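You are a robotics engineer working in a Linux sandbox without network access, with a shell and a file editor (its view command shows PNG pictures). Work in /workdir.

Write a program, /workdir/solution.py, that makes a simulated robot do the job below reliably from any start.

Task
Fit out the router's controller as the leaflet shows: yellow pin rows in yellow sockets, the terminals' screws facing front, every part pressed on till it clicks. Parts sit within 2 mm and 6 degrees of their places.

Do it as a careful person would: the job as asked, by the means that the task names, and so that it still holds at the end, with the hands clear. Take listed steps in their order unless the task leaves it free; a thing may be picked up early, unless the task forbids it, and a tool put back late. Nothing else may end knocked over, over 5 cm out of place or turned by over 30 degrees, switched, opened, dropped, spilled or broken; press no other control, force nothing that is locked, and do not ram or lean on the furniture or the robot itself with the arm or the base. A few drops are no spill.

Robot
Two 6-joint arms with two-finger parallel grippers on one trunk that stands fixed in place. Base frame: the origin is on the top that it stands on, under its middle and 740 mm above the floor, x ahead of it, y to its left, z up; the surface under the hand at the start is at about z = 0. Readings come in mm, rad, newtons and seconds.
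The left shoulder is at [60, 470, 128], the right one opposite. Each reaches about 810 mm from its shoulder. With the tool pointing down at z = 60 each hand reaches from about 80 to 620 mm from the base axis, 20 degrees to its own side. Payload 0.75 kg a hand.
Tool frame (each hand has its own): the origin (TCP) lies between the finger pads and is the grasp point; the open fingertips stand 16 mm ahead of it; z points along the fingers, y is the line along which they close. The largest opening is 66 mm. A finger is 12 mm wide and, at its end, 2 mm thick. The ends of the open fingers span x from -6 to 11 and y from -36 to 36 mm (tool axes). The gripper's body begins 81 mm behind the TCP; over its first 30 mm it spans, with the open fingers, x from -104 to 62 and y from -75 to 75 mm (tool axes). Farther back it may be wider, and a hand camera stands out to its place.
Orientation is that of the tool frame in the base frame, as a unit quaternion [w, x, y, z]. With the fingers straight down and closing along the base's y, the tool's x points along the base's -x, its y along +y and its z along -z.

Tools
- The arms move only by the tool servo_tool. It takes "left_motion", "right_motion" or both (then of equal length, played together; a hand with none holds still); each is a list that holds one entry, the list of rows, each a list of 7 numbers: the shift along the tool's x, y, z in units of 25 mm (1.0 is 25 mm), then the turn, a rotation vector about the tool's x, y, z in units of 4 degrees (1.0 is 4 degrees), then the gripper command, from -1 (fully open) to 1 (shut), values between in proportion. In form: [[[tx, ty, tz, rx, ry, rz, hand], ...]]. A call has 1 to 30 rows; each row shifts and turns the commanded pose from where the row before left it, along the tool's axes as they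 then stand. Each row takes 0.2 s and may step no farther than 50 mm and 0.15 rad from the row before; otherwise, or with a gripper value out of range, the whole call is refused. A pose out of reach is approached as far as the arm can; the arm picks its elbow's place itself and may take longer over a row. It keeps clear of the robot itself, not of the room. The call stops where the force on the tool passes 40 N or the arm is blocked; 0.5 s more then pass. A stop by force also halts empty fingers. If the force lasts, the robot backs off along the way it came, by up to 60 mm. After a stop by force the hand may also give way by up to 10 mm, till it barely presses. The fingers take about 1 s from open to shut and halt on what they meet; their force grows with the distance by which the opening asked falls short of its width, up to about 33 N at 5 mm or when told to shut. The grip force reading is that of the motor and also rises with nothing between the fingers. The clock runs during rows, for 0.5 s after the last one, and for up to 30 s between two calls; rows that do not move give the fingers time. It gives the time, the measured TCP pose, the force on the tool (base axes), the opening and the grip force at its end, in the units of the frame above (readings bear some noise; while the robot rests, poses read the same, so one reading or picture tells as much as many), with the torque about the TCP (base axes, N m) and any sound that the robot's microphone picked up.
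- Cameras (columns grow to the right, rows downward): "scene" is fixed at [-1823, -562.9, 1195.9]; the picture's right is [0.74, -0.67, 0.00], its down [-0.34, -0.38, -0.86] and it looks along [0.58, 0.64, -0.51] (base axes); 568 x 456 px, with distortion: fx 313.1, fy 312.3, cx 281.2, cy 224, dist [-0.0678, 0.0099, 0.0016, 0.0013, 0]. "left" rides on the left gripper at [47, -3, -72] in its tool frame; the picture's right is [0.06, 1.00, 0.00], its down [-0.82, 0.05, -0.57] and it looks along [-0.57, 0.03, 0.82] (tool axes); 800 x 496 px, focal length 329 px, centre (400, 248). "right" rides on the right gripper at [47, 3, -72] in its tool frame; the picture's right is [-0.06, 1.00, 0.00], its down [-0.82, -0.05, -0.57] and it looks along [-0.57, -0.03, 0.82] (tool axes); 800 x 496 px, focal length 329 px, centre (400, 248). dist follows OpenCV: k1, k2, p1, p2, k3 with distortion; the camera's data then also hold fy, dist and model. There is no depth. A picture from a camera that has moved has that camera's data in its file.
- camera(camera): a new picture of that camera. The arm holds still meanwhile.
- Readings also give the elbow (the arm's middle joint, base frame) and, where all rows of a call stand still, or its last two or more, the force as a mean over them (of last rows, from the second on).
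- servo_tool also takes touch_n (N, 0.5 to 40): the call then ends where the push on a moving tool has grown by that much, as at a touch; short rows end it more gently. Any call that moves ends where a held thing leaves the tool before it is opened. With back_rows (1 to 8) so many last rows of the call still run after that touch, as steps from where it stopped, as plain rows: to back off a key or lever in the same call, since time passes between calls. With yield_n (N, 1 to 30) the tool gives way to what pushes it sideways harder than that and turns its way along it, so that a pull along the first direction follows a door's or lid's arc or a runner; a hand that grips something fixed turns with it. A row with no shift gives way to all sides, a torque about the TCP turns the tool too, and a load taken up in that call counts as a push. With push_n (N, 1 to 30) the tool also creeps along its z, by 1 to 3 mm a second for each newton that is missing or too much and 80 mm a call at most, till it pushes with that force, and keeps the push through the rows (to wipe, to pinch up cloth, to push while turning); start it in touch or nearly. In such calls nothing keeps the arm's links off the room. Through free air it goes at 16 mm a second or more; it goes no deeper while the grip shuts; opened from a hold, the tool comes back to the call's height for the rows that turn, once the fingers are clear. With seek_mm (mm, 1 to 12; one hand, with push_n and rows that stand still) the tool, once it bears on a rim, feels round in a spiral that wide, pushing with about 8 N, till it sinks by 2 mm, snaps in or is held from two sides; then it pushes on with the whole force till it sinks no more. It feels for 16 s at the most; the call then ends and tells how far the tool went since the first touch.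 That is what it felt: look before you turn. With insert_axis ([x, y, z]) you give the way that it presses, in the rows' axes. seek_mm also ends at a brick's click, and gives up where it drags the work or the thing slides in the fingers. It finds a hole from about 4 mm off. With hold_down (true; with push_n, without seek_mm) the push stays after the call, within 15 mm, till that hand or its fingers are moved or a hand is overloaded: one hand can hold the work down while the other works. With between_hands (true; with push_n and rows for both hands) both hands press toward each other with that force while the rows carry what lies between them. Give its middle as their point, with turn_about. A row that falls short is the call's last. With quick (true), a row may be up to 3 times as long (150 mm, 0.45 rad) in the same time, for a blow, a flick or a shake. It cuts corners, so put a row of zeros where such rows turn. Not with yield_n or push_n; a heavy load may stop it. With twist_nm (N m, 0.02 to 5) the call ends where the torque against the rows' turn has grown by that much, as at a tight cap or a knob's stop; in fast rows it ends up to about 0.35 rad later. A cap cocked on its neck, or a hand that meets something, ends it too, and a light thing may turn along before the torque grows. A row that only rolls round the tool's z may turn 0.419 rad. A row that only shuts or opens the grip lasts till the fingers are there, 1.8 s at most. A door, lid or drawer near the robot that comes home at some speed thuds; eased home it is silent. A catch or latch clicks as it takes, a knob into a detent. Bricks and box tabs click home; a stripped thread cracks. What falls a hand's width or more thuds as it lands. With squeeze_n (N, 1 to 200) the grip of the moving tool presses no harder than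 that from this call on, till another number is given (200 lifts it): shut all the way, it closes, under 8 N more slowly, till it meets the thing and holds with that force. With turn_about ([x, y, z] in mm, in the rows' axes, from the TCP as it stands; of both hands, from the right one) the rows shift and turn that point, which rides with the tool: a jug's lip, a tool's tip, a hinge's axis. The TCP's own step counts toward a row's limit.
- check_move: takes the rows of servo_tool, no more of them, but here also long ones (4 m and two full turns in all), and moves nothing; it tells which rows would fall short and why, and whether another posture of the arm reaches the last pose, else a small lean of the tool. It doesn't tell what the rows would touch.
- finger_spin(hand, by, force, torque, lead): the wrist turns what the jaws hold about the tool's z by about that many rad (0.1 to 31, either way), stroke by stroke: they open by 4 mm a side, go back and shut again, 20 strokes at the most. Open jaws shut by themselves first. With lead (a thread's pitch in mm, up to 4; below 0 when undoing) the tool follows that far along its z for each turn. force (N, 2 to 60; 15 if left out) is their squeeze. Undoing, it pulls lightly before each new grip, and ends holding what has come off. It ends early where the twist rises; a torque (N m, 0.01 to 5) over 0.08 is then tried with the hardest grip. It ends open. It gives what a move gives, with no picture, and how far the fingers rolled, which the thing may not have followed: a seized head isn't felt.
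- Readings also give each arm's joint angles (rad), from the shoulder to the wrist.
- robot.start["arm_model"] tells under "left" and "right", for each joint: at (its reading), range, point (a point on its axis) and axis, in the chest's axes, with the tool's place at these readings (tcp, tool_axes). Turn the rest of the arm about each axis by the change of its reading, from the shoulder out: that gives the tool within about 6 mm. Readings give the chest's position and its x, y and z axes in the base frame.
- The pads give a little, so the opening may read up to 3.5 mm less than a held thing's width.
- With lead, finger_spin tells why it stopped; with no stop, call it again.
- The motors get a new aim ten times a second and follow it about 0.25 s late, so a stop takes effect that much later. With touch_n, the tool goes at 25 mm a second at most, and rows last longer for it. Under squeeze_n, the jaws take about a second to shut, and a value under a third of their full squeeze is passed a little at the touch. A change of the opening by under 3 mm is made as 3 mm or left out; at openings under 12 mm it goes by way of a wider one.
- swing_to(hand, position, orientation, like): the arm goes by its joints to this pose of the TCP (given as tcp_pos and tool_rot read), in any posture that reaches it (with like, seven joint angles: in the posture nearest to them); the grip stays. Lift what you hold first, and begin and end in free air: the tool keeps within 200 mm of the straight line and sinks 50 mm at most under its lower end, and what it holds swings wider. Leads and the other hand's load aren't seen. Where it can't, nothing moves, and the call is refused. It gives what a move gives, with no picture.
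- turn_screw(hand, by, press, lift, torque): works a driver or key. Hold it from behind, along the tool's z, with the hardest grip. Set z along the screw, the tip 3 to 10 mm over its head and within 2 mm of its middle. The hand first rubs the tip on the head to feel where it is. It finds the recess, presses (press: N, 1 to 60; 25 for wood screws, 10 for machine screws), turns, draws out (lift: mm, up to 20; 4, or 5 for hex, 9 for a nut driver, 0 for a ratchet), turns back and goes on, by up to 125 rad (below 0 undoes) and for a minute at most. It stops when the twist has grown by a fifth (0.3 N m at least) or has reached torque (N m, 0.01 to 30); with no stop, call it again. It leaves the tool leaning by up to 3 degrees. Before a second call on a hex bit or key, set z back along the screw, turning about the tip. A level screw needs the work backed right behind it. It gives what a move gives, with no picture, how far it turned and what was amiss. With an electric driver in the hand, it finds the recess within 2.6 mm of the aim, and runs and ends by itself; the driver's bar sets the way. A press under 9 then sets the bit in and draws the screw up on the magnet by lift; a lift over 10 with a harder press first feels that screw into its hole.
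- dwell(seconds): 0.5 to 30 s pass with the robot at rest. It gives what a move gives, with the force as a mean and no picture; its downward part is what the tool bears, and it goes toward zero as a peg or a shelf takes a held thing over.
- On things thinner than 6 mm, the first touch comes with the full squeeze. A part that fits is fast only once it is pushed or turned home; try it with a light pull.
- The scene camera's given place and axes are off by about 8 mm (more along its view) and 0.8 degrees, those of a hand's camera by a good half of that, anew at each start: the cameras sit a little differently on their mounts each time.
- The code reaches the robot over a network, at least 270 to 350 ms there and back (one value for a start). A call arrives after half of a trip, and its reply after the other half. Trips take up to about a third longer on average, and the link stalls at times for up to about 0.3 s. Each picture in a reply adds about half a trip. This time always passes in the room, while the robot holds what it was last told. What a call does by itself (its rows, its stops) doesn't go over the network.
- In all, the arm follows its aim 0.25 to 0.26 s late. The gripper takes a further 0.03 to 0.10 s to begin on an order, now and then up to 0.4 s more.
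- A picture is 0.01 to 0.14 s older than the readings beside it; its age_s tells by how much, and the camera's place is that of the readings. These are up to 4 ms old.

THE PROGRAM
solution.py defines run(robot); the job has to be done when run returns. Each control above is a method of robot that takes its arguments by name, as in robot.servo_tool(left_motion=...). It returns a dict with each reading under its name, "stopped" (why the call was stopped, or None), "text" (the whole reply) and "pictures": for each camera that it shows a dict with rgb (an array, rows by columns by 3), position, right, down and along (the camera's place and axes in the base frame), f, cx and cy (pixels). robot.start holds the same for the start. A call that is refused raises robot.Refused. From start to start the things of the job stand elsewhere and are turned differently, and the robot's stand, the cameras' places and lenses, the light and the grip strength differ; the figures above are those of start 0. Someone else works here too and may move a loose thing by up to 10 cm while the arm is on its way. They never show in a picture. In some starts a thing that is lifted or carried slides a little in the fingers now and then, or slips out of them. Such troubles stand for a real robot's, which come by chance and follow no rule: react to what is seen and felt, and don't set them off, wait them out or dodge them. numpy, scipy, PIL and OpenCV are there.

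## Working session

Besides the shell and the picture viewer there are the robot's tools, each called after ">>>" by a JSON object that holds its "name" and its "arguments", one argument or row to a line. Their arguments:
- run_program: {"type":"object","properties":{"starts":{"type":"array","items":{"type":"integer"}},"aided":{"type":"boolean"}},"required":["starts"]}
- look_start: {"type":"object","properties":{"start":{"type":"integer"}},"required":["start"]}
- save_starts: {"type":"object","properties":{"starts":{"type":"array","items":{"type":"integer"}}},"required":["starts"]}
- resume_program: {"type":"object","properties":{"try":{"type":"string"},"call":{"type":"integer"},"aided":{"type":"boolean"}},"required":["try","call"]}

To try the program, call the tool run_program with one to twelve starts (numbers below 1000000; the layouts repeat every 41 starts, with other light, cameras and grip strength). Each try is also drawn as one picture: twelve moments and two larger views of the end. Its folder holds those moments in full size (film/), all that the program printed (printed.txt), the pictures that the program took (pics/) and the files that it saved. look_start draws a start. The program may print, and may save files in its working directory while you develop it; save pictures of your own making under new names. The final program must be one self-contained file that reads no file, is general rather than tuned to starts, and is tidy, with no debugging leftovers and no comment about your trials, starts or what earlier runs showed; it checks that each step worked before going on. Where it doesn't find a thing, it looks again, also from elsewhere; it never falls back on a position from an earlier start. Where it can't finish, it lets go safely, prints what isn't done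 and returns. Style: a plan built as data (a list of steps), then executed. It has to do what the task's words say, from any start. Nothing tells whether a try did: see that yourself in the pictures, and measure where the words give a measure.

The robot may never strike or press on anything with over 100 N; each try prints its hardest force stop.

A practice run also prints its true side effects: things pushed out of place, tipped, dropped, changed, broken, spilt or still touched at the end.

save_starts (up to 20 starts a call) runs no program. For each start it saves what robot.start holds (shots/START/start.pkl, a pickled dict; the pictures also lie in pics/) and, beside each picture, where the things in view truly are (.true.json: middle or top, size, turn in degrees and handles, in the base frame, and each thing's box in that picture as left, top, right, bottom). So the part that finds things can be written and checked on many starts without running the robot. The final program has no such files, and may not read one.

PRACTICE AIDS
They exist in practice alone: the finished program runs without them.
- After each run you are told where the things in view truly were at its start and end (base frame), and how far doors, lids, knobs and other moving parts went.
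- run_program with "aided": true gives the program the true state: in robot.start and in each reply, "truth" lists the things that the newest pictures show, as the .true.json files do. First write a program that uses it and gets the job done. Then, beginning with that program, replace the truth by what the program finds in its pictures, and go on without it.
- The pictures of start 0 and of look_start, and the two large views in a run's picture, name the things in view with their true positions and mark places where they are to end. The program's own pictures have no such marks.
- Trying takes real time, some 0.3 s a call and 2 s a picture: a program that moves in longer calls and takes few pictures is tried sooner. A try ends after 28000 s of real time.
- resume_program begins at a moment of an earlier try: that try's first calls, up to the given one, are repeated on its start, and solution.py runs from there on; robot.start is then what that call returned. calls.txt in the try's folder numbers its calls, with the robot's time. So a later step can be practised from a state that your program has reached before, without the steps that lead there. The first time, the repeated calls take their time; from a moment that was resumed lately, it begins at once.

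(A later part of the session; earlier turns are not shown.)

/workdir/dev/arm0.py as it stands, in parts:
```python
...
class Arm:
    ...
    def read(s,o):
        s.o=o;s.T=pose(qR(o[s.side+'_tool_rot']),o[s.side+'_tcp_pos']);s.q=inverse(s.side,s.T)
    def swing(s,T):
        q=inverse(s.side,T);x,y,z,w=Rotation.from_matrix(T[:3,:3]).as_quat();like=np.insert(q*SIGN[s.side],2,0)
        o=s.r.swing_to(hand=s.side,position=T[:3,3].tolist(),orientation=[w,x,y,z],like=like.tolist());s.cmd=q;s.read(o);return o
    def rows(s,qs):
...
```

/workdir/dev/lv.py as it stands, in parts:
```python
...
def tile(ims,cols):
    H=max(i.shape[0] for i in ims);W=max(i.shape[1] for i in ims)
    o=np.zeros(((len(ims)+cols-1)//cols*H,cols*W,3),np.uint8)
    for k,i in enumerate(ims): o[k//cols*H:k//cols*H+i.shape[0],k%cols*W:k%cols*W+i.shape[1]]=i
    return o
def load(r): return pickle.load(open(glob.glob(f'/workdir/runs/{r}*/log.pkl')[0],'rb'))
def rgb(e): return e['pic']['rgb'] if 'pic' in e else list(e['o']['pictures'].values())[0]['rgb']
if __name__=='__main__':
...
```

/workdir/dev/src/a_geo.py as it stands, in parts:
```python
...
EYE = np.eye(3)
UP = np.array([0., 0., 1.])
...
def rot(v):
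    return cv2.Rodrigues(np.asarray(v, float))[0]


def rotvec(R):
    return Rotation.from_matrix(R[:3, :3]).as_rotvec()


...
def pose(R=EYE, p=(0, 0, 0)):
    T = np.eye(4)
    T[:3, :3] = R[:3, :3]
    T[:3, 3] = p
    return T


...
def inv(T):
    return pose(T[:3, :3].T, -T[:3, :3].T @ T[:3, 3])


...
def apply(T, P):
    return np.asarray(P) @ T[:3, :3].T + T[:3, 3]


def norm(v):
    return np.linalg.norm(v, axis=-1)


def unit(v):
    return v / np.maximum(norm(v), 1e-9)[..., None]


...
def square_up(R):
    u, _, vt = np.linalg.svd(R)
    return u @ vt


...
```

View /tmp/v/a.png

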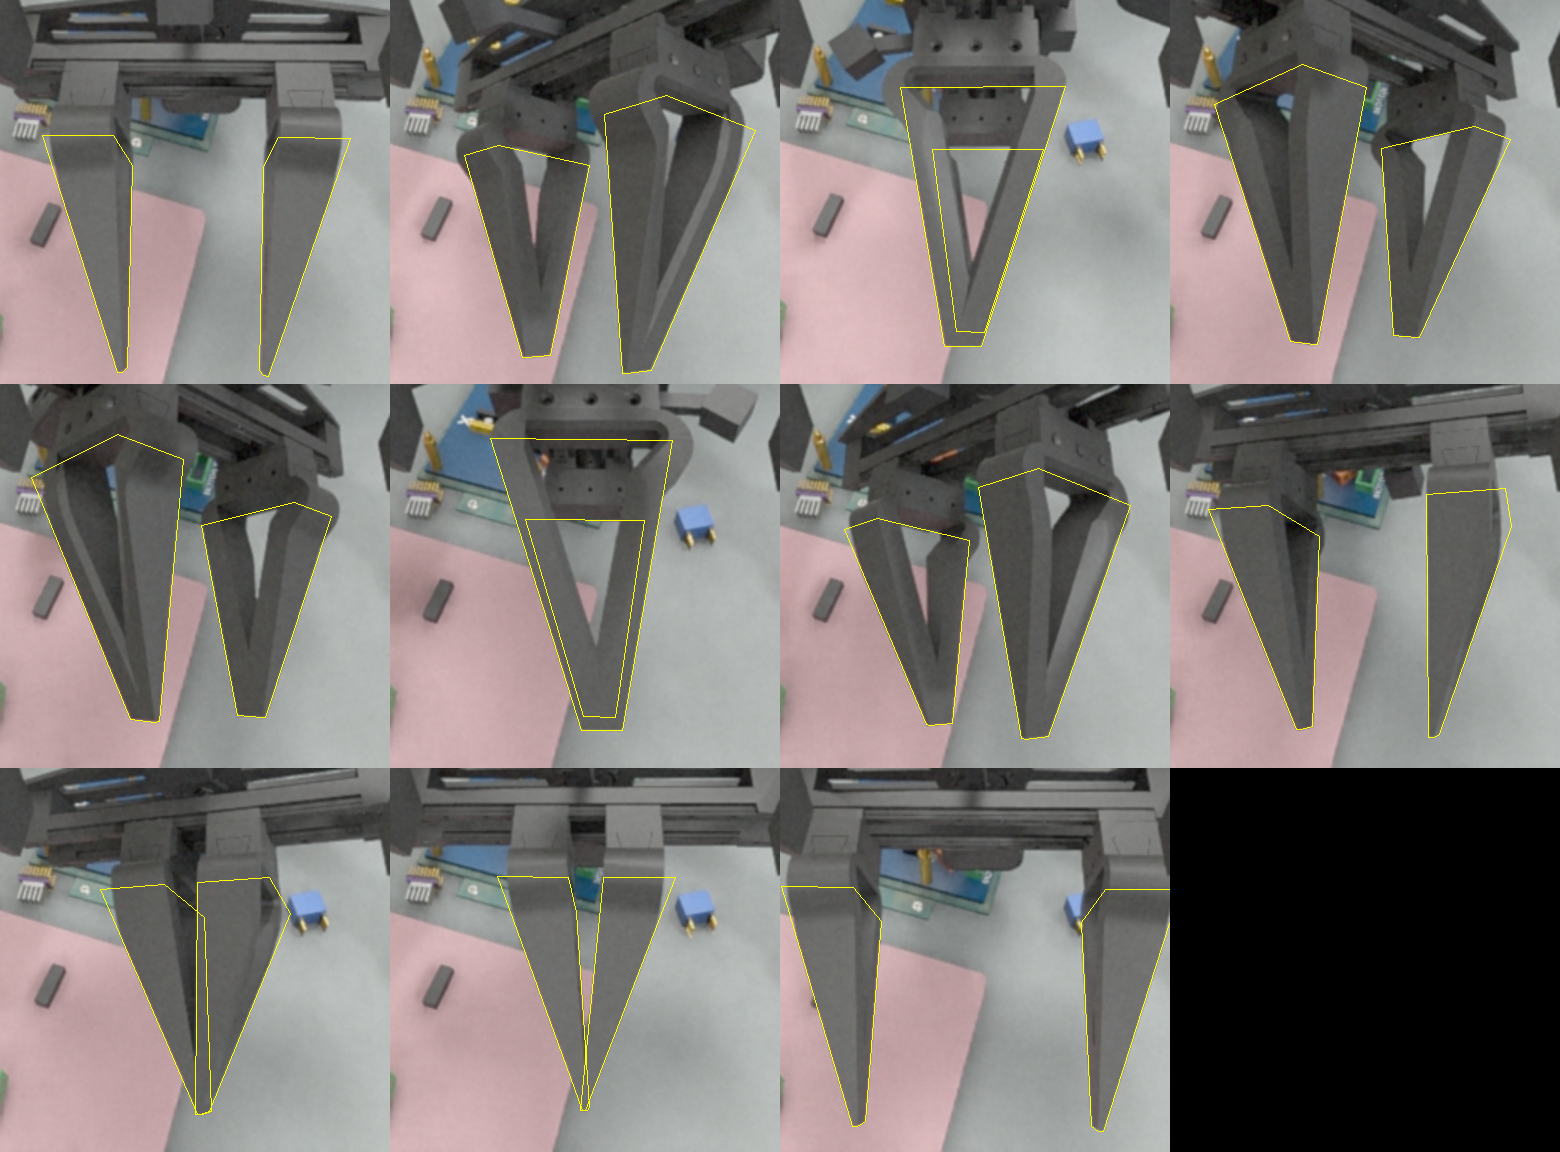

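```bash
cd /workdir/dev; cat > t13.py <<'E'
from geo import *
from lv import load,rgb
ims=[]
for s in (0,2,3,4,5,6):
    L=load(f'007_start{s}')
    for side in ('left','right'):
        P=[e for e in L if e['kind']=='camera' and e['side']==side];out=[]
        for e in P[:14]:
            im=rgb(e)[::-1,::-1].astype(np.float32);a=im[330::4,::4].reshape(-1,3);m=(a.min(1)>55)&(np.ptp(a,axis=1)<.22*a.max(1))
            c=np.median(a[m],0) if m.sum()>500 else np.ones(3);out.append(f'{c[1]:.0f}/{c[0]/c[1]:.2f}/{c[2]/c[1]:.2f}')
        print(s,side[0],' '.join(out));print('    open',[e['last'][side+'_opening'] for e in P[:10]])
        S=np.stack([rgb(e)[::-1,::-1] for e in P[:5]]);ims.append(cv2.resize(S.max(0)[:,:,::-1],None,fx=.5,fy=.5,interpolation=cv2.INTER_AREA))
cv2.imwrite('/tmp/v/a.png',tile(ims,4))
E
python3 t13.py; python3 lv.py 007_start0 b .5 4 part
```

```text
0 l 137/0.93/0.97 122/0.94/0.98 127/0.93/0.98 145/0.97/1.00 131/0.93/0.98 132/0.93/0.97 150/0.93/0.97 155/0.94/0.97 122/0.93/0.98 118/0.93/0.97 127/0.93/0.97 133/0.93/0.98 128/0.94/0.98 112/0.95/0.98
    open [66.0, 66.0, 66.0, 66.0, 66.0, 40.0, 14.0, 66.0, 66.0, 66.0]
0 r 138/0.96/0.97 113/0.96/0.97 111/0.95/0.98 127/0.94/0.97 122/0.94/0.97 120/0.94/0.97 121/0.94/0.97 128/0.95/0.97 95/0.95/0.98 137/0.94/0.98 115/0.97/0.94 119/0.95/0.96 107/0.94/0.97 105/0.94/0.97
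    open [66.0, 66.0, 66.0, 66.0, 66.0, 40.0, 14.0, 65.5, 65.5, 65.5]
2 l 140/1.00/1.01 139/1.00/1.01 140/0.99/1.01 133/1.00/1.01 136/0.99/1.01 131/0.99/1.01 142/1.00/1.01 133/0.99/1.01 144/0.99/1.01 144/1.00/1.01 141/0.99/1.01 129/1.00/1.01 136/1.00/1.01 124/1.00/1.00
    open [66.0, 66.0, 66.0, 66.0, 66.0, 40.0, 14.0, 66.0, 66.0, 66.0]
2 r 154/1.01/0.98 161/1.01/0.98 135/1.01/0.99 139/1.01/0.98 148/1.01/0.98 140/1.01/0.99 136/1.01/0.99 143/1.01/0.98 141/1.01/0.98 137/1.01/0.97 139/1.01/0.98 144/1.01/0.97 128/1.02/0.98 151/1.01/0.98
    open [66.0, 66.0, 66.0, 66.0, 66.0, 40.0, 14.0, 65.8, 65.8, 65.8]
3 l 127/0.99/0.97 129/0.99/0.97 146/0.98/0.97 132/0.99/0.96 139/0.99/0.97 160/0.99/0.98 146/0.98/0.97 150/0.99/0.97 146/0.99/0.97 139/0.99/0.97 114/0.99/0.96 133/0.99/0.96 132/0.99/0.96 135/0.99/0.96
    open [66.0, 66.0, 66.0, 66.0, 66.0, 40.0, 13.9, 66.0, 66.0, 66.0]
3 r 142/0.97/0.94 145/0.97/0.94 139/0.98/0.95 158/0.97/0.94 152/0.98/0.95 150/0.97/0.94 139/0.98/0.94 166/0.97/0.94 154/0.97/0.94 145/0.97/0.94 164/0.97/0.94 157/0.97/0.94 145/0.97/0.94 133/0.98/0.93
    open [66.0, 66.0, 66.0, 66.0, 66.0, 40.0, 13.9, 65.7, 65.7, 65.7]
4 l 130/0.95/0.98 133/0.95/0.98 130/0.95/0.98 149/0.96/0.98 142/0.95/0.98 135/0.95/0.97 142/0.95/0.98 129/0.95/0.98 138/0.95/0.97 116/0.96/0.98 143/0.94/0.97 125/0.95/0.98 131/0.95/0.98 122/0.96/0.98
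    open [66.1, 66.1, 66.1, 66.1, 66.1, 40.0, 14.0, 65.5, 65.5, 65.5]
4 r 115/0.99/0.96 139/0.99/0.96 123/0.98/0.96 122/0.98/0.96 120/0.99/0.96 125/1.00/0.96 126/0.99/0.95 127/0.99/0.95 105/0.99/0.95 111/1.00/0.95 120/0.99/0.96 132/0.99/0.95 113/0.98/0.96 118/0.99/0.96
    open [66.1, 66.1, 66.1, 66.1, 66.1, 40.0, 14.0, 66.1, 66.1, 66.1]
5 l 133/1.02/0.90 136/1.01/0.90 138/1.01/0.90 152/1.02/0.90 141/1.02/0.89 132/1.02/0.89 135/1.02/0.90 147/1.02/0.90 134/1.02/0.90 124/1.02/0.90 133/1.02/0.89 133/1.02/0.89 152/1.01/0.90 128/1.02/0.90
    open [66.0, 66.0, 66.0, 66.0, 66.0, 39.9, 13.9, 66.0, 66.0, 66.0]
5 r 121/0.96/0.93 139/0.96/0.94 130/0.96/0.93 124/0.97/0.93 148/0.97/0.93 140/0.96/0.93 132/0.96/0.92 131/0.96/0.93 129/0.96/0.93 129/0.95/0.92 106/0.97/0.92 115/0.96/0.93 121/0.97/0.92 124/0.95/0.93
    open [66.0, 66.0, 66.0, 66.0, 66.0, 39.9, 13.9, 66.0, 66.0, 66.0]
6 l 133/0.98/0.96 142/0.98/0.96 152/0.98/0.97 138/0.99/0.97 170/0.98/0.96 167/0.98/0.97 161/0.98/0.96 161/0.98/0.96 126/0.98/0.95 116/0.98/0.96 131/0.98/0.96 119/0.97/0.96 142/0.98/0.96 134/0.98/0.96
    open [65.9, 65.9, 65.9, 65.9, 65.9, 40.0, 14.0, 65.9, 65.9, 65.9]
6 r 134/0.98/0.95 147/0.98/0.96 132/0.98/0.95 143/0.98/0.96 151/0.98/0.95 145/0.99/0.96 168/0.98/0.96 150/0.98/0.95 137/1.01/0.93 140/0.98/0.95
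    open [65.9, 65.9, 65.9, 65.9, 65.9, 40.0, 14.0, 65.7, 65.7, 65.7]
```

View /tmp/v/a.png

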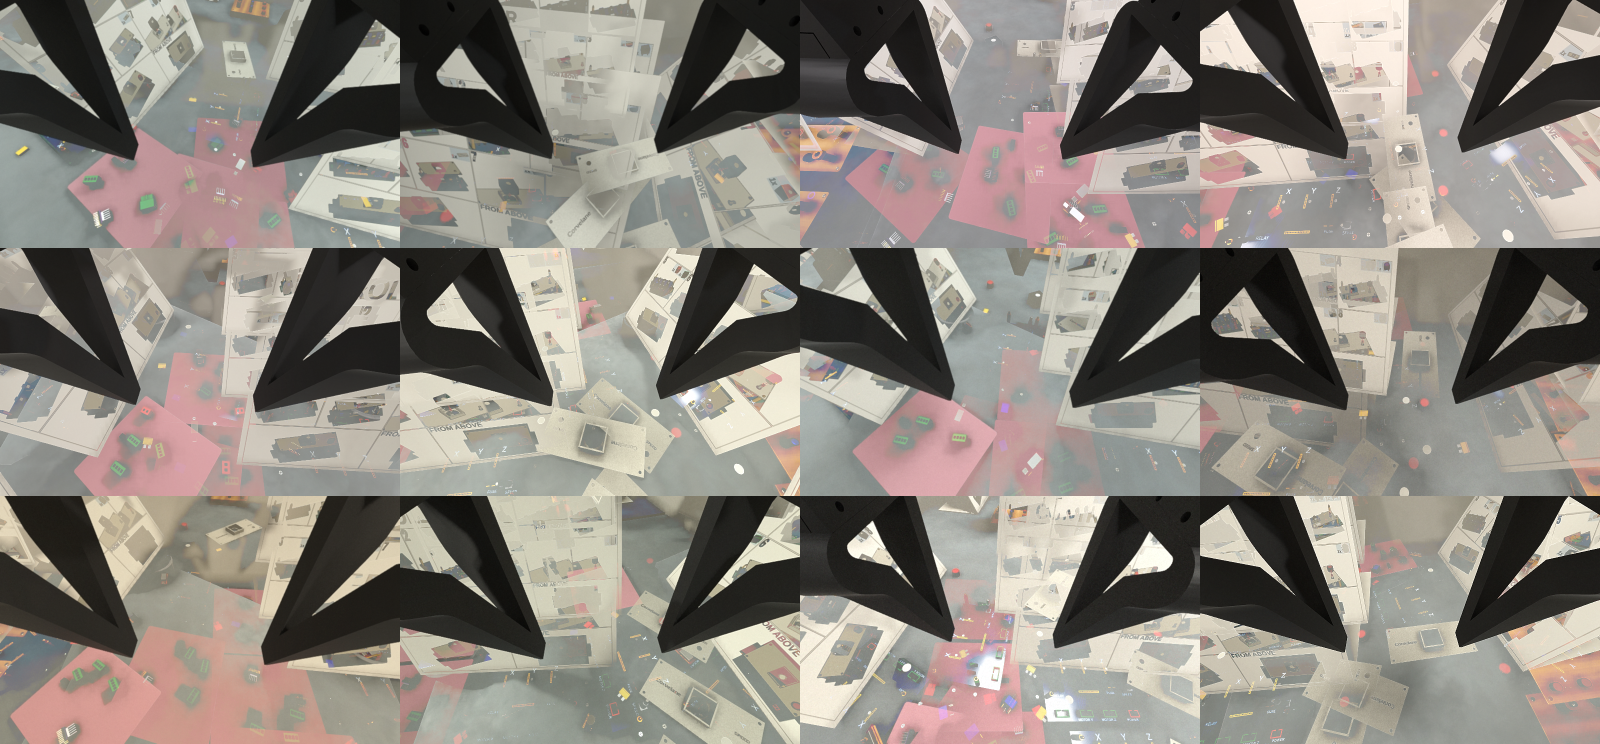

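View /tmp/v/b.png

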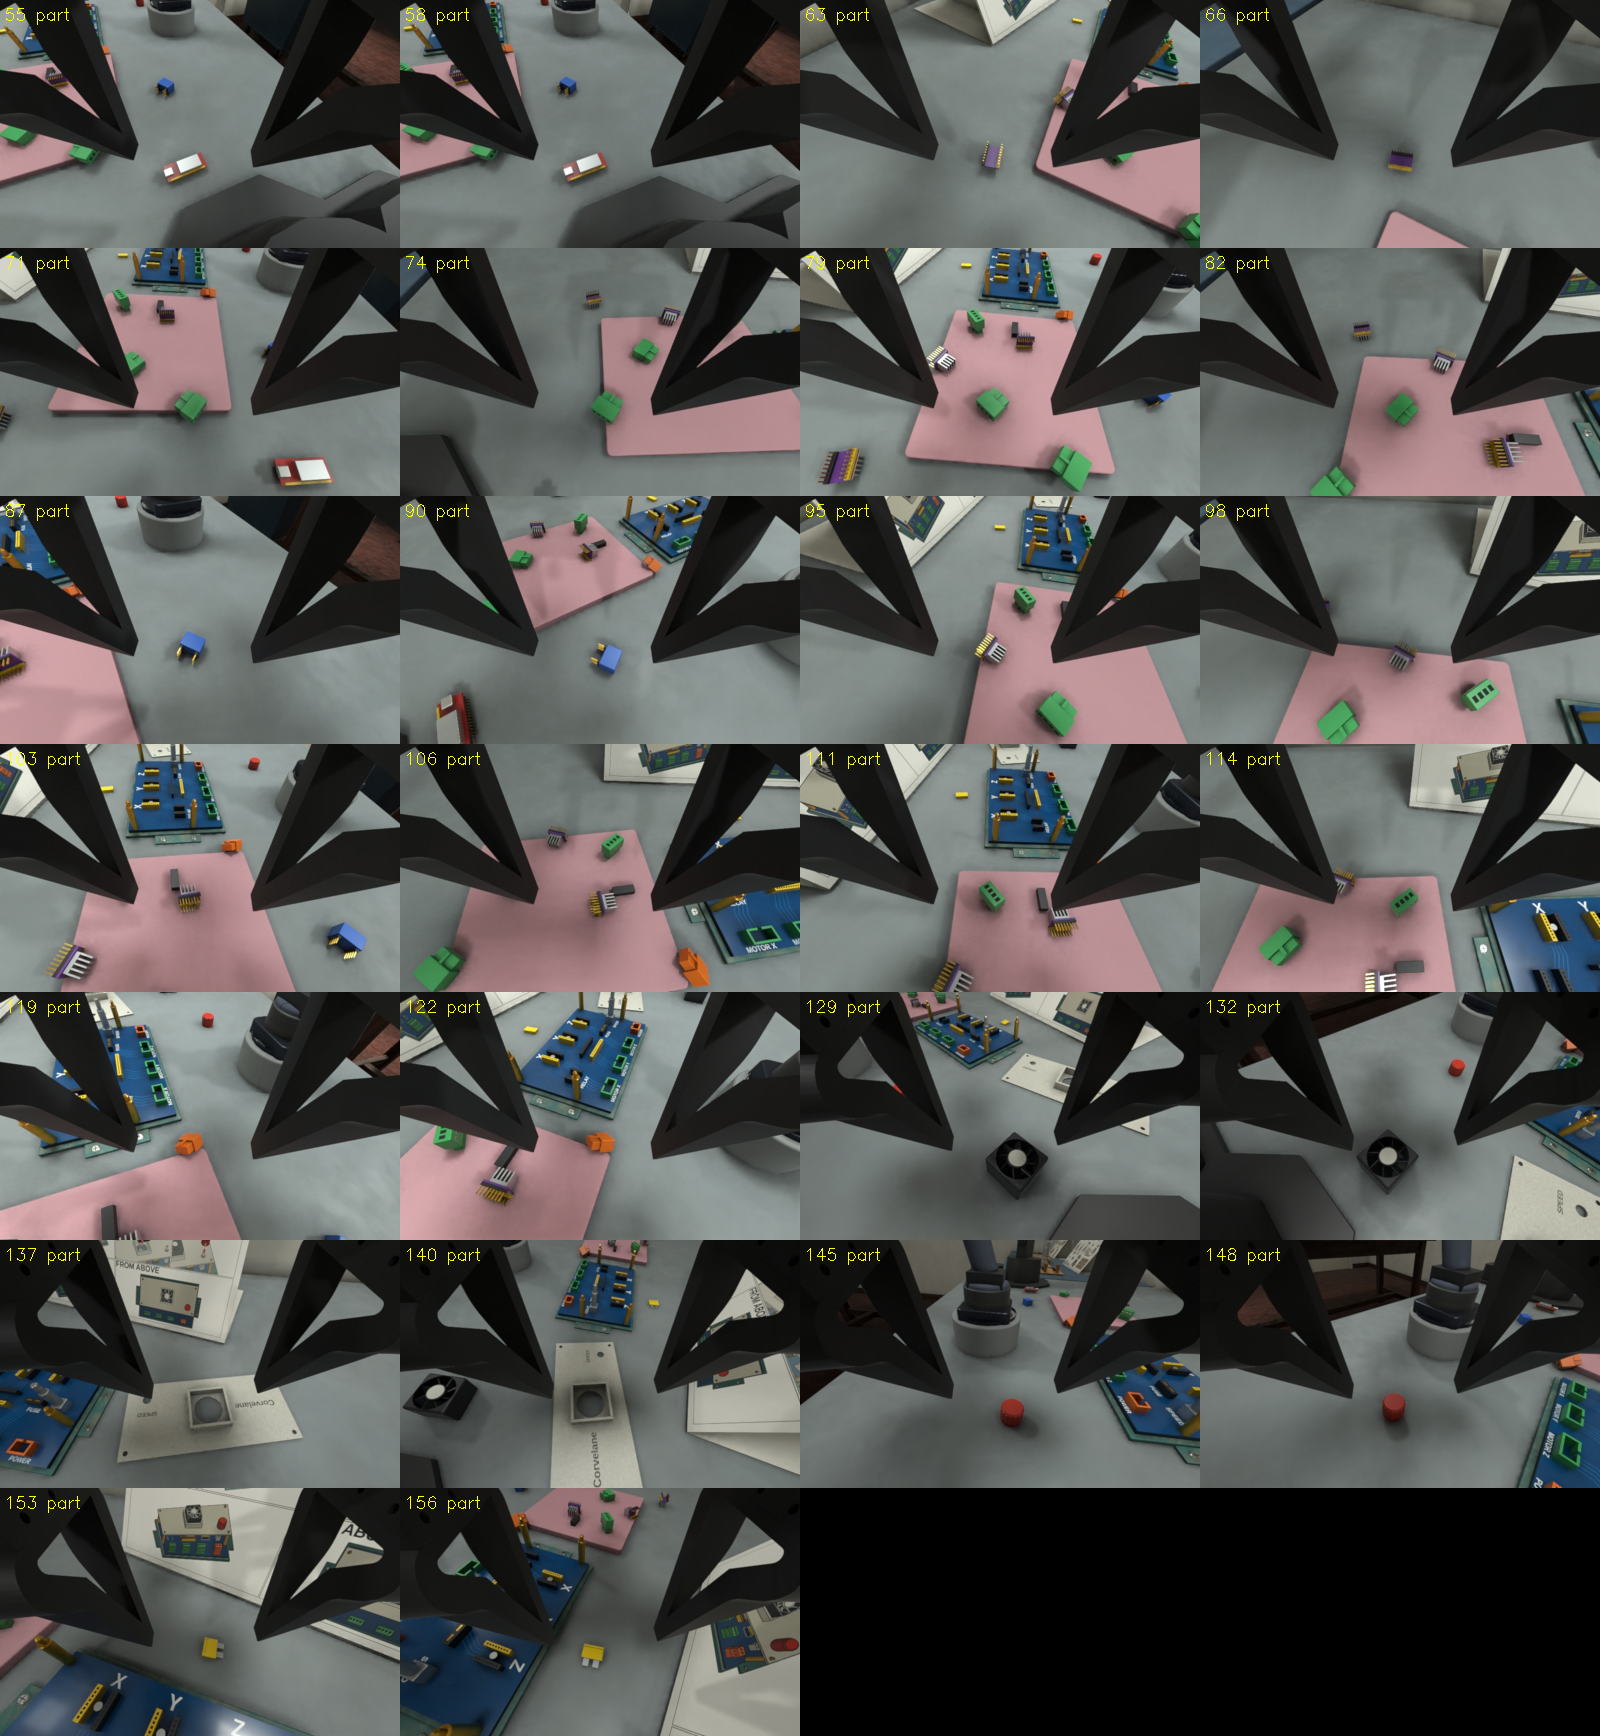

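```bash
cd /workdir/dev/src; cat > b_shapes.py <<'E'


# ---------------------------------------------------------------- colours

# material: hue range (degrees; None for greys), saturation range, brightness range (the table is 128)
COLOURS = {
    'table': (None, (0, .1), (50, 200)),
    'mat': ((338, 358), (.17, .42), (70, 255)),
    'board': ((198, 214), (.4, 1), (30, 170)),
    'teal': ((150, 195), (.2, .6), (35, 150)),
    'blue': ((217, 232), (.45, .85), (45, 255)),
    'green': ((122, 145), (.4, .8), (25, 220)),
    'yellow': ((41, 55), (.55, 1), (55, 255)),
    'gold': ((25, 48), (.4, 1), (50, 255)),
    'orange': ((14, 28), (.6, 1), (50, 255)),
    'red': ((354, 368), (.55, .9), (40, 255)),
    'purple': ((262, 290), (.28, .75), (30, 200)),
    'black': (None, (0, .25), (0, 62)),
    'metal': (None, (0, .2), (55, 255)),
    'white': (None, (0, .16), (135, 255)),
    'pins': ((25, 48), (.35, 1), (50, 255)),
}
MATERIAL = {name: i for i, name in enumerate(COLOURS)}


def colour_table():
    """How well each colour (64 levels a channel) suits each material, from 0 to 1."""
    levels = np.arange(64, dtype=np.float32) * 4 + 2
    rgb = np.stack(np.meshgrid(levels, levels, levels, indexing='ij'), -1).reshape(1, -1, 3)
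    hue, sat, val = cv2.cvtColor(rgb, cv2.COLOR_RGB2HSV)[0].T
    table = []
    for hues, sats, vals in COLOURS.values():
        miss = (np.maximum(np.maximum(sats[0] - sat, sat - sats[1]), 0) / (.05 + 2.5 / val)) ** 2
        miss += (np.maximum(np.maximum(vals[0] - val, val - vals[1]), 0) / (6 + .08 * val)) ** 2
        if hues:
            off = np.abs((hue - np.mean(hues) + 180) % 360 - 180) - (hues[1] - hues[0]) / 2
            miss += (np.maximum(off, 0) / (1.5 + 120 / (sat * val + 12))) ** 2
        table.append(np.exp(-miss / 2))
    return np.array(table, np.float32)


SUITS = colour_table()


def colour_index(image):
    c = np.clip(image, 0, 255).astype(np.int32) >> 2
    return c[..., 0] << 12 | c[..., 1] << 6 | c[..., 2]


# ---------------------------------------------------------------- solids

CORNERS = np.array([[x, y, z] for z in (-1, 1) for x in (-1, 1) for y in (-1, 1)], float)
FACES = np.array([[0, 1, 4], [2, 3, 6], [0, 2, 4], [1, 3, 5], [0, 1, 2], [4, 5, 6]])


def box(material, x, y, length, width, bottom, top):
    return MATERIAL[material], 0, x, y, (bottom + top) / 2, length / 2, width / 2, (top - bottom) / 2


def disc(material, x, y, radius, bottom, top):
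    return MATERIAL[material], 1, x, y, (bottom + top) / 2, radius, radius, (top - bottom) / 2


class Solids:
    """Convex six-faced bodies, each given by its eight corners: things that hide or stand in the way."""

    def __init__(self, corners):
        self.corners = np.reshape(corners, (-1, 8, 3))
        a, b, c = np.moveaxis(self.corners[:, FACES], 2, 0)
        normal = unit(np.cross(b - a, c - a))
        self.normal = normal * np.sign(((a - self.corners.mean(1)[:, None]) * normal).sum(2))[..., None]
        self.level = (self.normal * a).sum(2)

    def distance(self, points, within=30.):
        """Distance of each point from the nearest body, below zero inside."""
        near = ((self.corners.min(1) < points.max(0) + within) & (self.corners.max(1) > points.min(0) - within)).all(1)
        if not near.any():
            return np.full(len(points), within)
        normal, level = self.normal[near].astype(np.float32), self.level[near].astype(np.float32)
        P = points.T.astype(np.float32)
        return np.minimum((normal.transpose(1, 0, 2) @ P - level.T[..., None]).max(0).min(0), within)

    def hide(self, eye, points, margin=.4):
        """Which points lie behind a body, seen from the eye."""
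        if not len(points) or not len(self.corners):
            return np.zeros(len(points), bool)
        room = (self.level + margin - self.normal @ eye).T[..., None].astype(np.float32)
        rate = self.normal.transpose(1, 0, 2).astype(np.float32) @ (points - eye).T.astype(np.float32)
        t = room / np.where(np.abs(rate) < 1e-6, 1e-6, rate)
        enter, leave = np.where(rate < -1e-6, t, 0).max(0), np.where(rate < -1e-6, np.inf, t).min(0)
        return ((enter < leave) & (enter < 1 - 1.5 / norm(points - eye))).any(0)


class Shape:
    """A thing made of coloured boxes and upright cylinders, with sample points along its edges."""

    def __init__(self, pieces, spacing):
        rows = np.array(pieces, float)
        self.material = np.append(rows[:, 0].astype(int), -1)
        self.round, self.centre, self.half = rows[:, 1] > 0, rows[:, 2:5], rows[:, 5:8]
        self.corners = self.centre[:, None] + self.half[:, None] * CORNERS
        self.points = self.corners.reshape(-1, 3)
        self.middle = (self.points.min(0) + self.points.max(0)) / 2
        self.radius = norm(self.points - self.middle).max()
        self.spacing = spacing
        samples = []
        for i, half in enumerate(self.half):
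            if self.round[i]:
                for a in np.linspace(0, 2 * np.pi, int(np.clip(6.3 * half[0] / spacing, 8, 40)), endpoint=False):
                    out = np.array([np.cos(a), np.sin(a), 0])
                    samples += [(i, *(out + z * UP), *np.cross(UP, out), *out, *(z * UP)) for z in (-1, 1)]
                continue
            for k in range(3):
                for a in (EYE[k - 1], -EYE[k - 1]):
                    for b in (EYE[k - 2], -EYE[k - 2]):
                        samples += [(i, *(a + b + t * EYE[k]), *EYE[k], *a, *b) for t in self.spread(half[k])]
        samples = np.array(samples)
        self.owner = samples[:, 0].astype(int)
        self.samples = self.centre[self.owner] + self.half[self.owner] * samples[:, 1:4]
        self.tangent, self.sides = samples[:, 4:7], samples[:, 7:].reshape(-1, 2, 3)

    def spread(self, half):
        n = int(np.clip((2 * half - .6) / self.spacing, 0, 30))
        return ((np.arange(n) + .5) * 2 / max(n, 1) - 1) * (1 - .3 / half)

    def cast(self, eye, rays):
        """For each ray: the depth at which it meets the shape, the piece (-1 for none) and the face's axis."""
        d = np.where(np.abs(rays) < 1e-9, 1e-9, rays).astype(np.float32).T
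        c, h = (self.centre - eye).astype(np.float32), self.half.astype(np.float32)
        mid, spread = c.T[..., None] / d[:, None], h.T[..., None] / np.abs(d[:, None])
        r = self.round
        if r.any():
            flat = d[0] ** 2 + d[1] ** 2
            square = (h[r, :1] ** 2 - (c[r, 1:2] * d[0] - c[r, :1] * d[1]) ** 2 / flat) / flat
            mid[:2, r], spread[:2, r] = c[r, :2] @ d[:2] / flat, np.sign(square) * np.sqrt(np.abs(square))
        near = mid - spread
        enter = near.max(0)
        enter[(enter > (mid + spread).min(0)) | (enter < 0)] = np.inf
        piece, each = enter.argmin(0), np.arange(len(rays))
        depth = enter[piece, each]
        return depth, np.where(np.isfinite(depth), piece, -1), near[:, piece, each].argmax(0)

    def outline(self, eye):
        """Points on the edges that face the eye, their directions and the pieces they belong to."""
        facing = (np.einsum('nkj,nj->nk', self.sides, eye - self.samples) > 0).any(1)
        points, tangents, owners = [self.samples[facing]], [self.tangent[facing]], [self.owner[facing]]
        for i in np.flatnonzero(self.round):
            to, half = eye - self.centre[i], self.half[i]
            rise = self.spread(half[2])[:, None] * half[2] * UP
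            for sign in (-1, 1):
                a = np.arctan2(to[1], to[0]) + sign * np.arccos(min(half[0] / max(norm(to[:2]), 1e-6), 1))
                points.append(self.centre[i] + half * [np.cos(a), np.sin(a), 0] + rise)
                tangents.append(np.tile(UP, (len(rise), 1)))
                owners.append(np.full(len(rise), i))
        return np.concatenate(points), np.concatenate(tangents), np.concatenate(owners)


def finger_corners(opening, back=-45., out=0.):
    """The two wedge-shaped fingers, from their tips back to z = back (tool frame), thickened by out."""
    tip, root = np.array([-1.5, 7.95, -1.06, .41]), np.array([-24.6, 19.85, 5.33, 27.45])
    ends = [(back, tip + (root - tip) * (16 - back) / 61), (16, tip)]
    return np.array([[[x, sign * (opening / 2 + y), z] for z, (x0, x1, y0, y1) in ends
                      for x in (x0, x1) for y in (y0, y1 + out)] for sign in (-1, 1)])
E
cat > c_vision.py <<'E'


# ---------------------------------------------------------------- pictures (turned upright, fingers at the top)

FOCAL, CENTRE, WIDTH, HEIGHT = 329.2, np.array([399.5, 247.5]), 800, 496


def project(points):
    return points[..., :2] / np.maximum(points[..., 2:], 1e-3) * FOCAL + CENTRE


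def sight_lines(pixels):
    return np.concatenate([(pixels - CENTRE) / FOCAL, np.ones(pixels.shape[:-1] + (1,))], -1)


def in_frame(pixels, border=6):
    return (np.abs(pixels - CENTRE) < CENTRE - border).all(-1)


def sample(image, pixels, how=cv2.INTER_LINEAR):
    grid = pixels.astype(np.float32)
    return cv2.remap(image, grid[..., 0], grid[..., 1], how, borderMode=cv2.BORDER_REPLICATE)


def camera_pose(picture):
    axes = np.array([-np.asarray(picture['right']), -np.asarray(picture['down']), picture['along']]).T
    return pose(square_up(axes), picture['position'])


def table_grey(images):
    """The table's colour as this camera shows it."""
    pixels = np.concatenate([image[300::4, ::4].reshape(-1, 3) for image in images]).astype(np.float32)
    plain = pixels[(pixels.min(1) > 70) & (pixels.max(1) < 185) & (np.ptp(pixels, axis=1) < .2 * pixels.max(1))]
    return np.median(plain, 0)


def spread(mm, deg):
    """Covariance of a pose from its standard deviations along and about the axes."""
    return np.diag(np.r_[np.ones(3) * mm, np.radians(np.ones(3) * deg)] ** 2)


def nudge(T, x, about):
    """T shifted by x[:3] and turned by x[3:] about a point, all in the outer frame."""
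    R = rot(x[3:])
    return pose(R, about + x[:3] - R @ about) @ T


def offset(T, origin, point):
    """The nudge that takes the pose origin to T, about a point of the thing."""
    return np.r_[apply(T, point) - apply(origin, point), rotvec(T[:3, :3] @ origin[:3, :3].T)]


def visible_edges(shape, T, camera, blockers, clear=1.8):
    """The shape's edge points that a camera can see, with the materials on their two sides."""
    V = inv(camera) @ T
    back = inv(V)
    eye = back[:3, 3]
    P, tangent, owner = shape.outline(eye)
    C = apply(V, P)
    at = project(C)
    run = project(apply(V, P + .1 * tangent)) - at
    ok = (C[:, 2] > 20) & in_frame(at) & (norm(run) * C[:, 2] / FOCAL > .025)
    ok[ok] = shape.cast(eye, sight_lines(at[ok]) @ back[:3, :3].T)[0] > C[ok, 2] - .4
    ok[ok] = ~blockers.hide(camera[:3, 3], apply(T, P[ok]))
    P, at, owner, normal = P[ok], at[ok], owner[ok], unit(run[ok])[:, ::-1] * [-1, 1]
    probes = at + np.array([-clear, -.3, .3, clear])[:, None, None] * normal
    depth, piece, face = (a.reshape(4, -1) for a in shape.cast(eye, sight_lines(probes.reshape(-1, 2)) @ back[:3, :3].T))
    depth, material = np.minimum(depth, 1e5), shape.material[piece]
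    same = (material[1:] == material[:-1]) & ((piece[1:] < 0) | (
        (face[1:] == face[:-1]) & (np.abs(np.diff(depth, axis=0)) < [[8], [1.5], [8]])))
    ok = same[0] & ~same[1] & same[2] & (piece[1:3] == owner).any(0) & (material[1:3] != MATERIAL['pins']).all(0)
    return P[ok], at[ok], normal[ok], material[1:3, ok], owner[ok]


def find_edges(image, at, normal, sides, reach):
    """Look along each normal for the step between the two materials: where it is, and how sure that is."""
    offsets = np.arange(-reach - 2, reach + 2.01, .5)
    line = at[:, None] + offsets[:, None] * normal[:, None]
    along = (normal[:, ::-1] * [1, -1])[:, None]
    profile = sum(sample(image, line + k * along, cv2.INTER_CUBIC) for k in (-1, 0, 1)) / 3
    slope = norm(profile[:, 2:] - profile[:, :-2])
    a, b, c = slope[:, 1:-3], slope[:, 2:-2], slope[:, 3:-1]
    index = colour_index(profile)
    belief = 1
    for own, other, colours in ((sides[0], sides[1], index[:, :-6]), (sides[1], sides[0], index[:, 6:])):
        belief = belief * np.where(own[:, None] >= 0, .1 + .9 * SUITS[own[:, None], colours],
                                   1 - .6 * SUITS[other[:, None], colours])
    score = ((b > a) & (b >= c)) * np.sqrt(np.minimum(b, 30)) * belief * np.exp(-(offsets[3:-3] / reach) ** 2)
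    best = np.arange(len(at)), score.argmax(1)
    a, b, c = a[best], b[best], c[best]
    found = offsets[3:-3][best[1]] + np.clip(.25 * (a - c) / np.minimum(a - 2 * b + c, -1e-6), -.5, .5)
    return at + found[:, None] * normal, np.clip((b - 3) / 9, 0, 1) * belief[best] ** .4 * (score[best] > 0)


def edge_gradient(points, normal, camera):
    """How far each edge point moves along its normal in the picture as it moves in space."""
    C = apply(inv(camera), points)
    return np.c_[normal, -(normal * C[:, :2]).sum(1) / C[:, 2]] * (FOCAL / C[:, 2:]) @ camera[:3, :3].T


def fit(shape, T, covariance, image, camera, blockers, reaches=(5, 4, 3, 2, 2), start=None):
    """Lay the shape's edges on the picture's, given a prior pose: new pose, covariance and share of edges met."""
    prior, stiffness, quality = T, np.linalg.inv(covariance), 0.
    T = T if start is None else start
    H, view = stiffness, inv(camera)
    for reach in reaches:
        P, at, normal, sides, _ = visible_edges(shape, T, camera, blockers)
        if len(P) < 12:
            return prior, covariance, 0.
        target, sure = find_edges(image, at, normal, sides, reach)
        for _ in range(3):
            W, middle = apply(T, P), apply(T, shape.middle)
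            miss = ((target - project(apply(view, W))) * normal).sum(1)
            g = edge_gradient(W, normal, camera)
            J = np.c_[g, np.cross(W - middle, g)]
            weight = sure / (1 + (miss / (.25 * reach)) ** 2) * 3 / reach
            H = stiffness + J.T @ (J * weight[:, None])
            T = nudge(T, np.linalg.solve(H, J.T @ (weight * miss) - stiffness @ offset(T, prior, shape.middle)), middle)
        quality = float((np.minimum(2 * sure, 1) * (np.abs(miss) < .8)).sum() / (len(P) + 5))
    return T, np.linalg.inv(H), quality


def fit_fingers(image, mount, opening):
    """Where the camera sits on the hand, from the outline of the fingers: pose, covariance and share of edges met."""
    grey = image.mean(2)
    dark = cv2.morphologyEx((grey < 72).astype(np.uint8), cv2.MORPH_OPEN, np.ones((3, 3), np.uint8))
    _, labels, stats, _ = cv2.connectedComponentsWithStats(dark)
    rows, columns = np.nonzero((stats[labels, cv2.CC_STAT_AREA] > 8000) & (dark > 0))
    corners = finger_corners(opening, back=-14.)
    tips, lines = corners[:, 7], []
    for tip in tips:
        side = np.sign(project(apply(inv(mount), tip))[0] - CENTRE[0])
        own = (columns - CENTRE[0]) * side > 0
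        if not own.any():
            return mount, spread(6, .5), 0.
        i = np.argmax(np.where(own, rows - .35 * side * columns, -1e9))
        lines.append(unit(mount[:3, :3] @ sight_lines(np.array([columns[i], rows[i]], float))))
    across = [EYE - np.outer(d, d) for d in lines]
    prior, stiffness = mount, np.linalg.inv(spread(8, .5))
    mount = pose(mount, np.linalg.solve(sum(across), sum(A @ tip for A, tip in zip(across, tips))))
    share = np.linspace(.12, .88, 16)[:, None]
    edges = [(c[i], c[j], c.mean(0)) for c in corners for i, j in ((4, 0), (4, 6), (7, 3))]
    P = np.concatenate([a + share * (b - a) for a, b, _ in edges])
    ahead, inside = (np.repeat(x, len(share), 0) for x in ([b - a for a, b, _ in edges], [m for _, _, m in edges]))
    sides = np.tile([[MATERIAL['black']], [-1]], len(P))
    for reach in (10, 7, 4, 3, 2, 2):
        at, view = project(apply(inv(mount), P)), inv(mount)
        normal = unit(project(apply(view, P + .01 * ahead)) - at)[:, ::-1] * [-1, 1]
        normal *= np.sign((normal * (at - project(apply(view, inside)))).sum(1))[:, None]
        target, sure = find_edges(image, at, normal, sides, reach)
        for _ in range(3):
            miss = ((target - project(apply(inv(mount), P))) * normal).sum(1)
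            g = -edge_gradient(P, normal, mount)
            J = np.c_[g, np.cross(P - mount[:3, 3], g)]
            weight = sure / (1 + (miss / (.25 * reach)) ** 2)
            H = stiffness + J.T @ (J * weight[:, None])
            x = np.linalg.solve(H, J.T @ (weight * miss) - stiffness @ offset(mount, prior, np.zeros(3)))
            mount = nudge(mount, x, mount[:3, 3])
    return mount, np.linalg.inv(H), float(np.mean((sure > .3) & (np.abs(miss) < 1)))
E
cd ..; cat > dv.py <<'E'
import sys,pickle,glob,time
for f in sorted(glob.glob('/workdir/dev/src/[a-w]_*.py')): exec(compile(open(f).read(),f,'exec'))
from lv import load,rgb,tile
np.set_printoptions(precision=2,suppress=True,linewidth=200)
def qR(q): return Rotation.from_quat([q[1],q[2],q[3],q[0]]).as_matrix()
def tcp(o,side): return pose(qR(o[side+'_tool_rot']),o[side+'_tcp_pos'])
def d6(T): return np.r_[T[:3,3],np.degrees(rotvec(T))]
def pic(e): return e['pic'] if 'pic' in e else list(e['o']['pictures'].values())[0]
def bgr(im,g=1): return (255*np.clip(im[:,:,::-1]/255,0,1)**g).astype(np.uint8)
NOB=Solids([])
def draw(im,items,camera,sc=4,pad=10,blockers=NOB,g=.8,txt='',crop=True):
    E=[visible_edges(sh,T,camera,blockers,clear=.4)[1] for sh,T in items];uv=np.concatenate(E)
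    if crop:
        sh,T=items[0];p=project(apply(inv(camera)@T,sh.points));c=(p.min(0)+p.max(0))/2;r=np.ptp(p,axis=0).max()/2+pad if crop is True else crop
        if sc is None: sc=130/r
        x0,y0=c-r;n=int(2*r*sc);o=cv2.warpAffine(bgr(im,g),np.array([[sc,0,-x0*sc],[0,sc,-y0*sc]]),(n,n),flags=cv2.INTER_CUBIC)
    else: x0=y0=0;o=cv2.warpAffine(bgr(im,g),np.array([[sc,0,0.],[0,sc,0]]),(int(800*sc),int(496*sc)),flags=cv2.INTER_LINEAR)
    for u,v in (uv-[x0,y0])*sc: cv2.circle(o,(int(round(u)),int(round(v))),0 if sc<2.5 else 1,(255,255,0),-1)
    cv2.putText(o,txt,(3,14),0,.45,(0,255,255),1);return o
def out(name,ims,cols): cv2.imwrite(f'/tmp/v/{name}.png',tile(ims,cols))
E
cat > t14.py <<'E'
from dv import *
ims=[];D=[]
for s in (0,2,3,4,5,6):
    L=load(f'007_start{s}')
    for side in ('left','right'):
        P=[e for e in L if e['kind']=='camera' and e['side']==side]
        I=[rgb(e)[::-1,::-1] for e in P[:8]];g=table_grey(I[:5]);M=inv(tcp(P[0]['last'],side))@camera_pose(pic(P[0]))
        im=cv2.GaussianBlur(np.max(I[:5],0).astype(np.float32)*128/g,(0,0),.6).astype(np.float32)
        w=P[0]['last'][side+'_opening'];t=time.time()
        m,C,q=fit_fingers(im,M,w);x=offset(m,M,np.zeros(3));D.append(np.r_[x[:3],np.degrees(x[3:])])
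        print(s,side,w,D[-1],round(q,2),np.sqrt(np.diag(C))*[1,1,1,57,57,57],round(time.time()-t,2))
        for k in (5,6):
            o=bgr(I[k]*1.,.5)
            for c in finger_corners(P[k]['last'][side+'_opening'],back=-62): cv2.polylines(o,[cv2.convexHull(project(apply(inv(m),c)).round().astype(np.int32))],True,(0,255,255))
            if s in (0,2): ims.append(o[:400])
print(np.mean(D,0),np.std(D,0));out('a',ims,2)
E
python3 t14.py
```

```text
0 left 66.0 [-6.46 -2.45  2.85 -0.03  0.02  0.08] 1.0 [0.29 0.5  0.21 0.26 0.25 0.15] 0.05
0 right 66.0 [ 1.48  1.99 -4.44  0.12  0.37 -0.28] 1.0 [0.38 0.64 0.28 0.29 0.29 0.19] 0.03
2 left 66.0 [ 2.96  5.52 -7.66 -0.35  0.32  0.12] 1.0 [0.4  0.67 0.28 0.29 0.29 0.19] 0.02
2 right 66.0 [-0.51  3.59  3.23  0.36  0.15  0.09] 1.0 [0.31 0.57 0.24 0.28 0.26 0.18] 0.02
3 left 66.0 [-4.96 -1.68  3.98 -0.15  0.14 -0.26] 1.0 [0.29 0.52 0.21 0.26 0.25 0.16] 0.02
3 right 66.0 [ 0.39  4.49 -2.01 -0.14  0.22  0.48] 1.0 [0.35 0.62 0.26 0.28 0.28 0.19] 0.02
4 left 66.1 [-0.53  5.6   5.89 -0.29  0.34  0.09] 1.0 [0.28 0.53 0.21 0.26 0.26 0.17] 0.02
4 right 66.1 [-0.99  1.09 -3.23  0.16  0.12 -0.03] 1.0 [0.35 0.6  0.25 0.28 0.27 0.17] 0.02
5 left 66.0 [-9.82 -1.11 11.04 -0.43 -0.03  0.05] 1.0 [0.24 0.43 0.17 0.24 0.23 0.13] 0.02
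5 right 66.0 [-3.92  1.5   4.17  0.34  0.08 -0.35] 1.0 [0.29 0.53 0.22 0.26 0.25 0.16] 0.02
6 left 65.9 [ 5.61  1.58 -5.05 -0.06  0.36 -0.34] 1.0 [0.39 0.7  0.29 0.3  0.3  0.22] 0.02
6 right 65.9 [-1.61  0.82  2.89  0.43  0.35 -0.55] 1.0 [0.32 0.58 0.24 0.28 0.27 0.18] 0.03
[-1.53  1.74  0.97 -0.    0.2  -0.08] [4.05 2.56 5.19 0.28 0.14 0.27]
```

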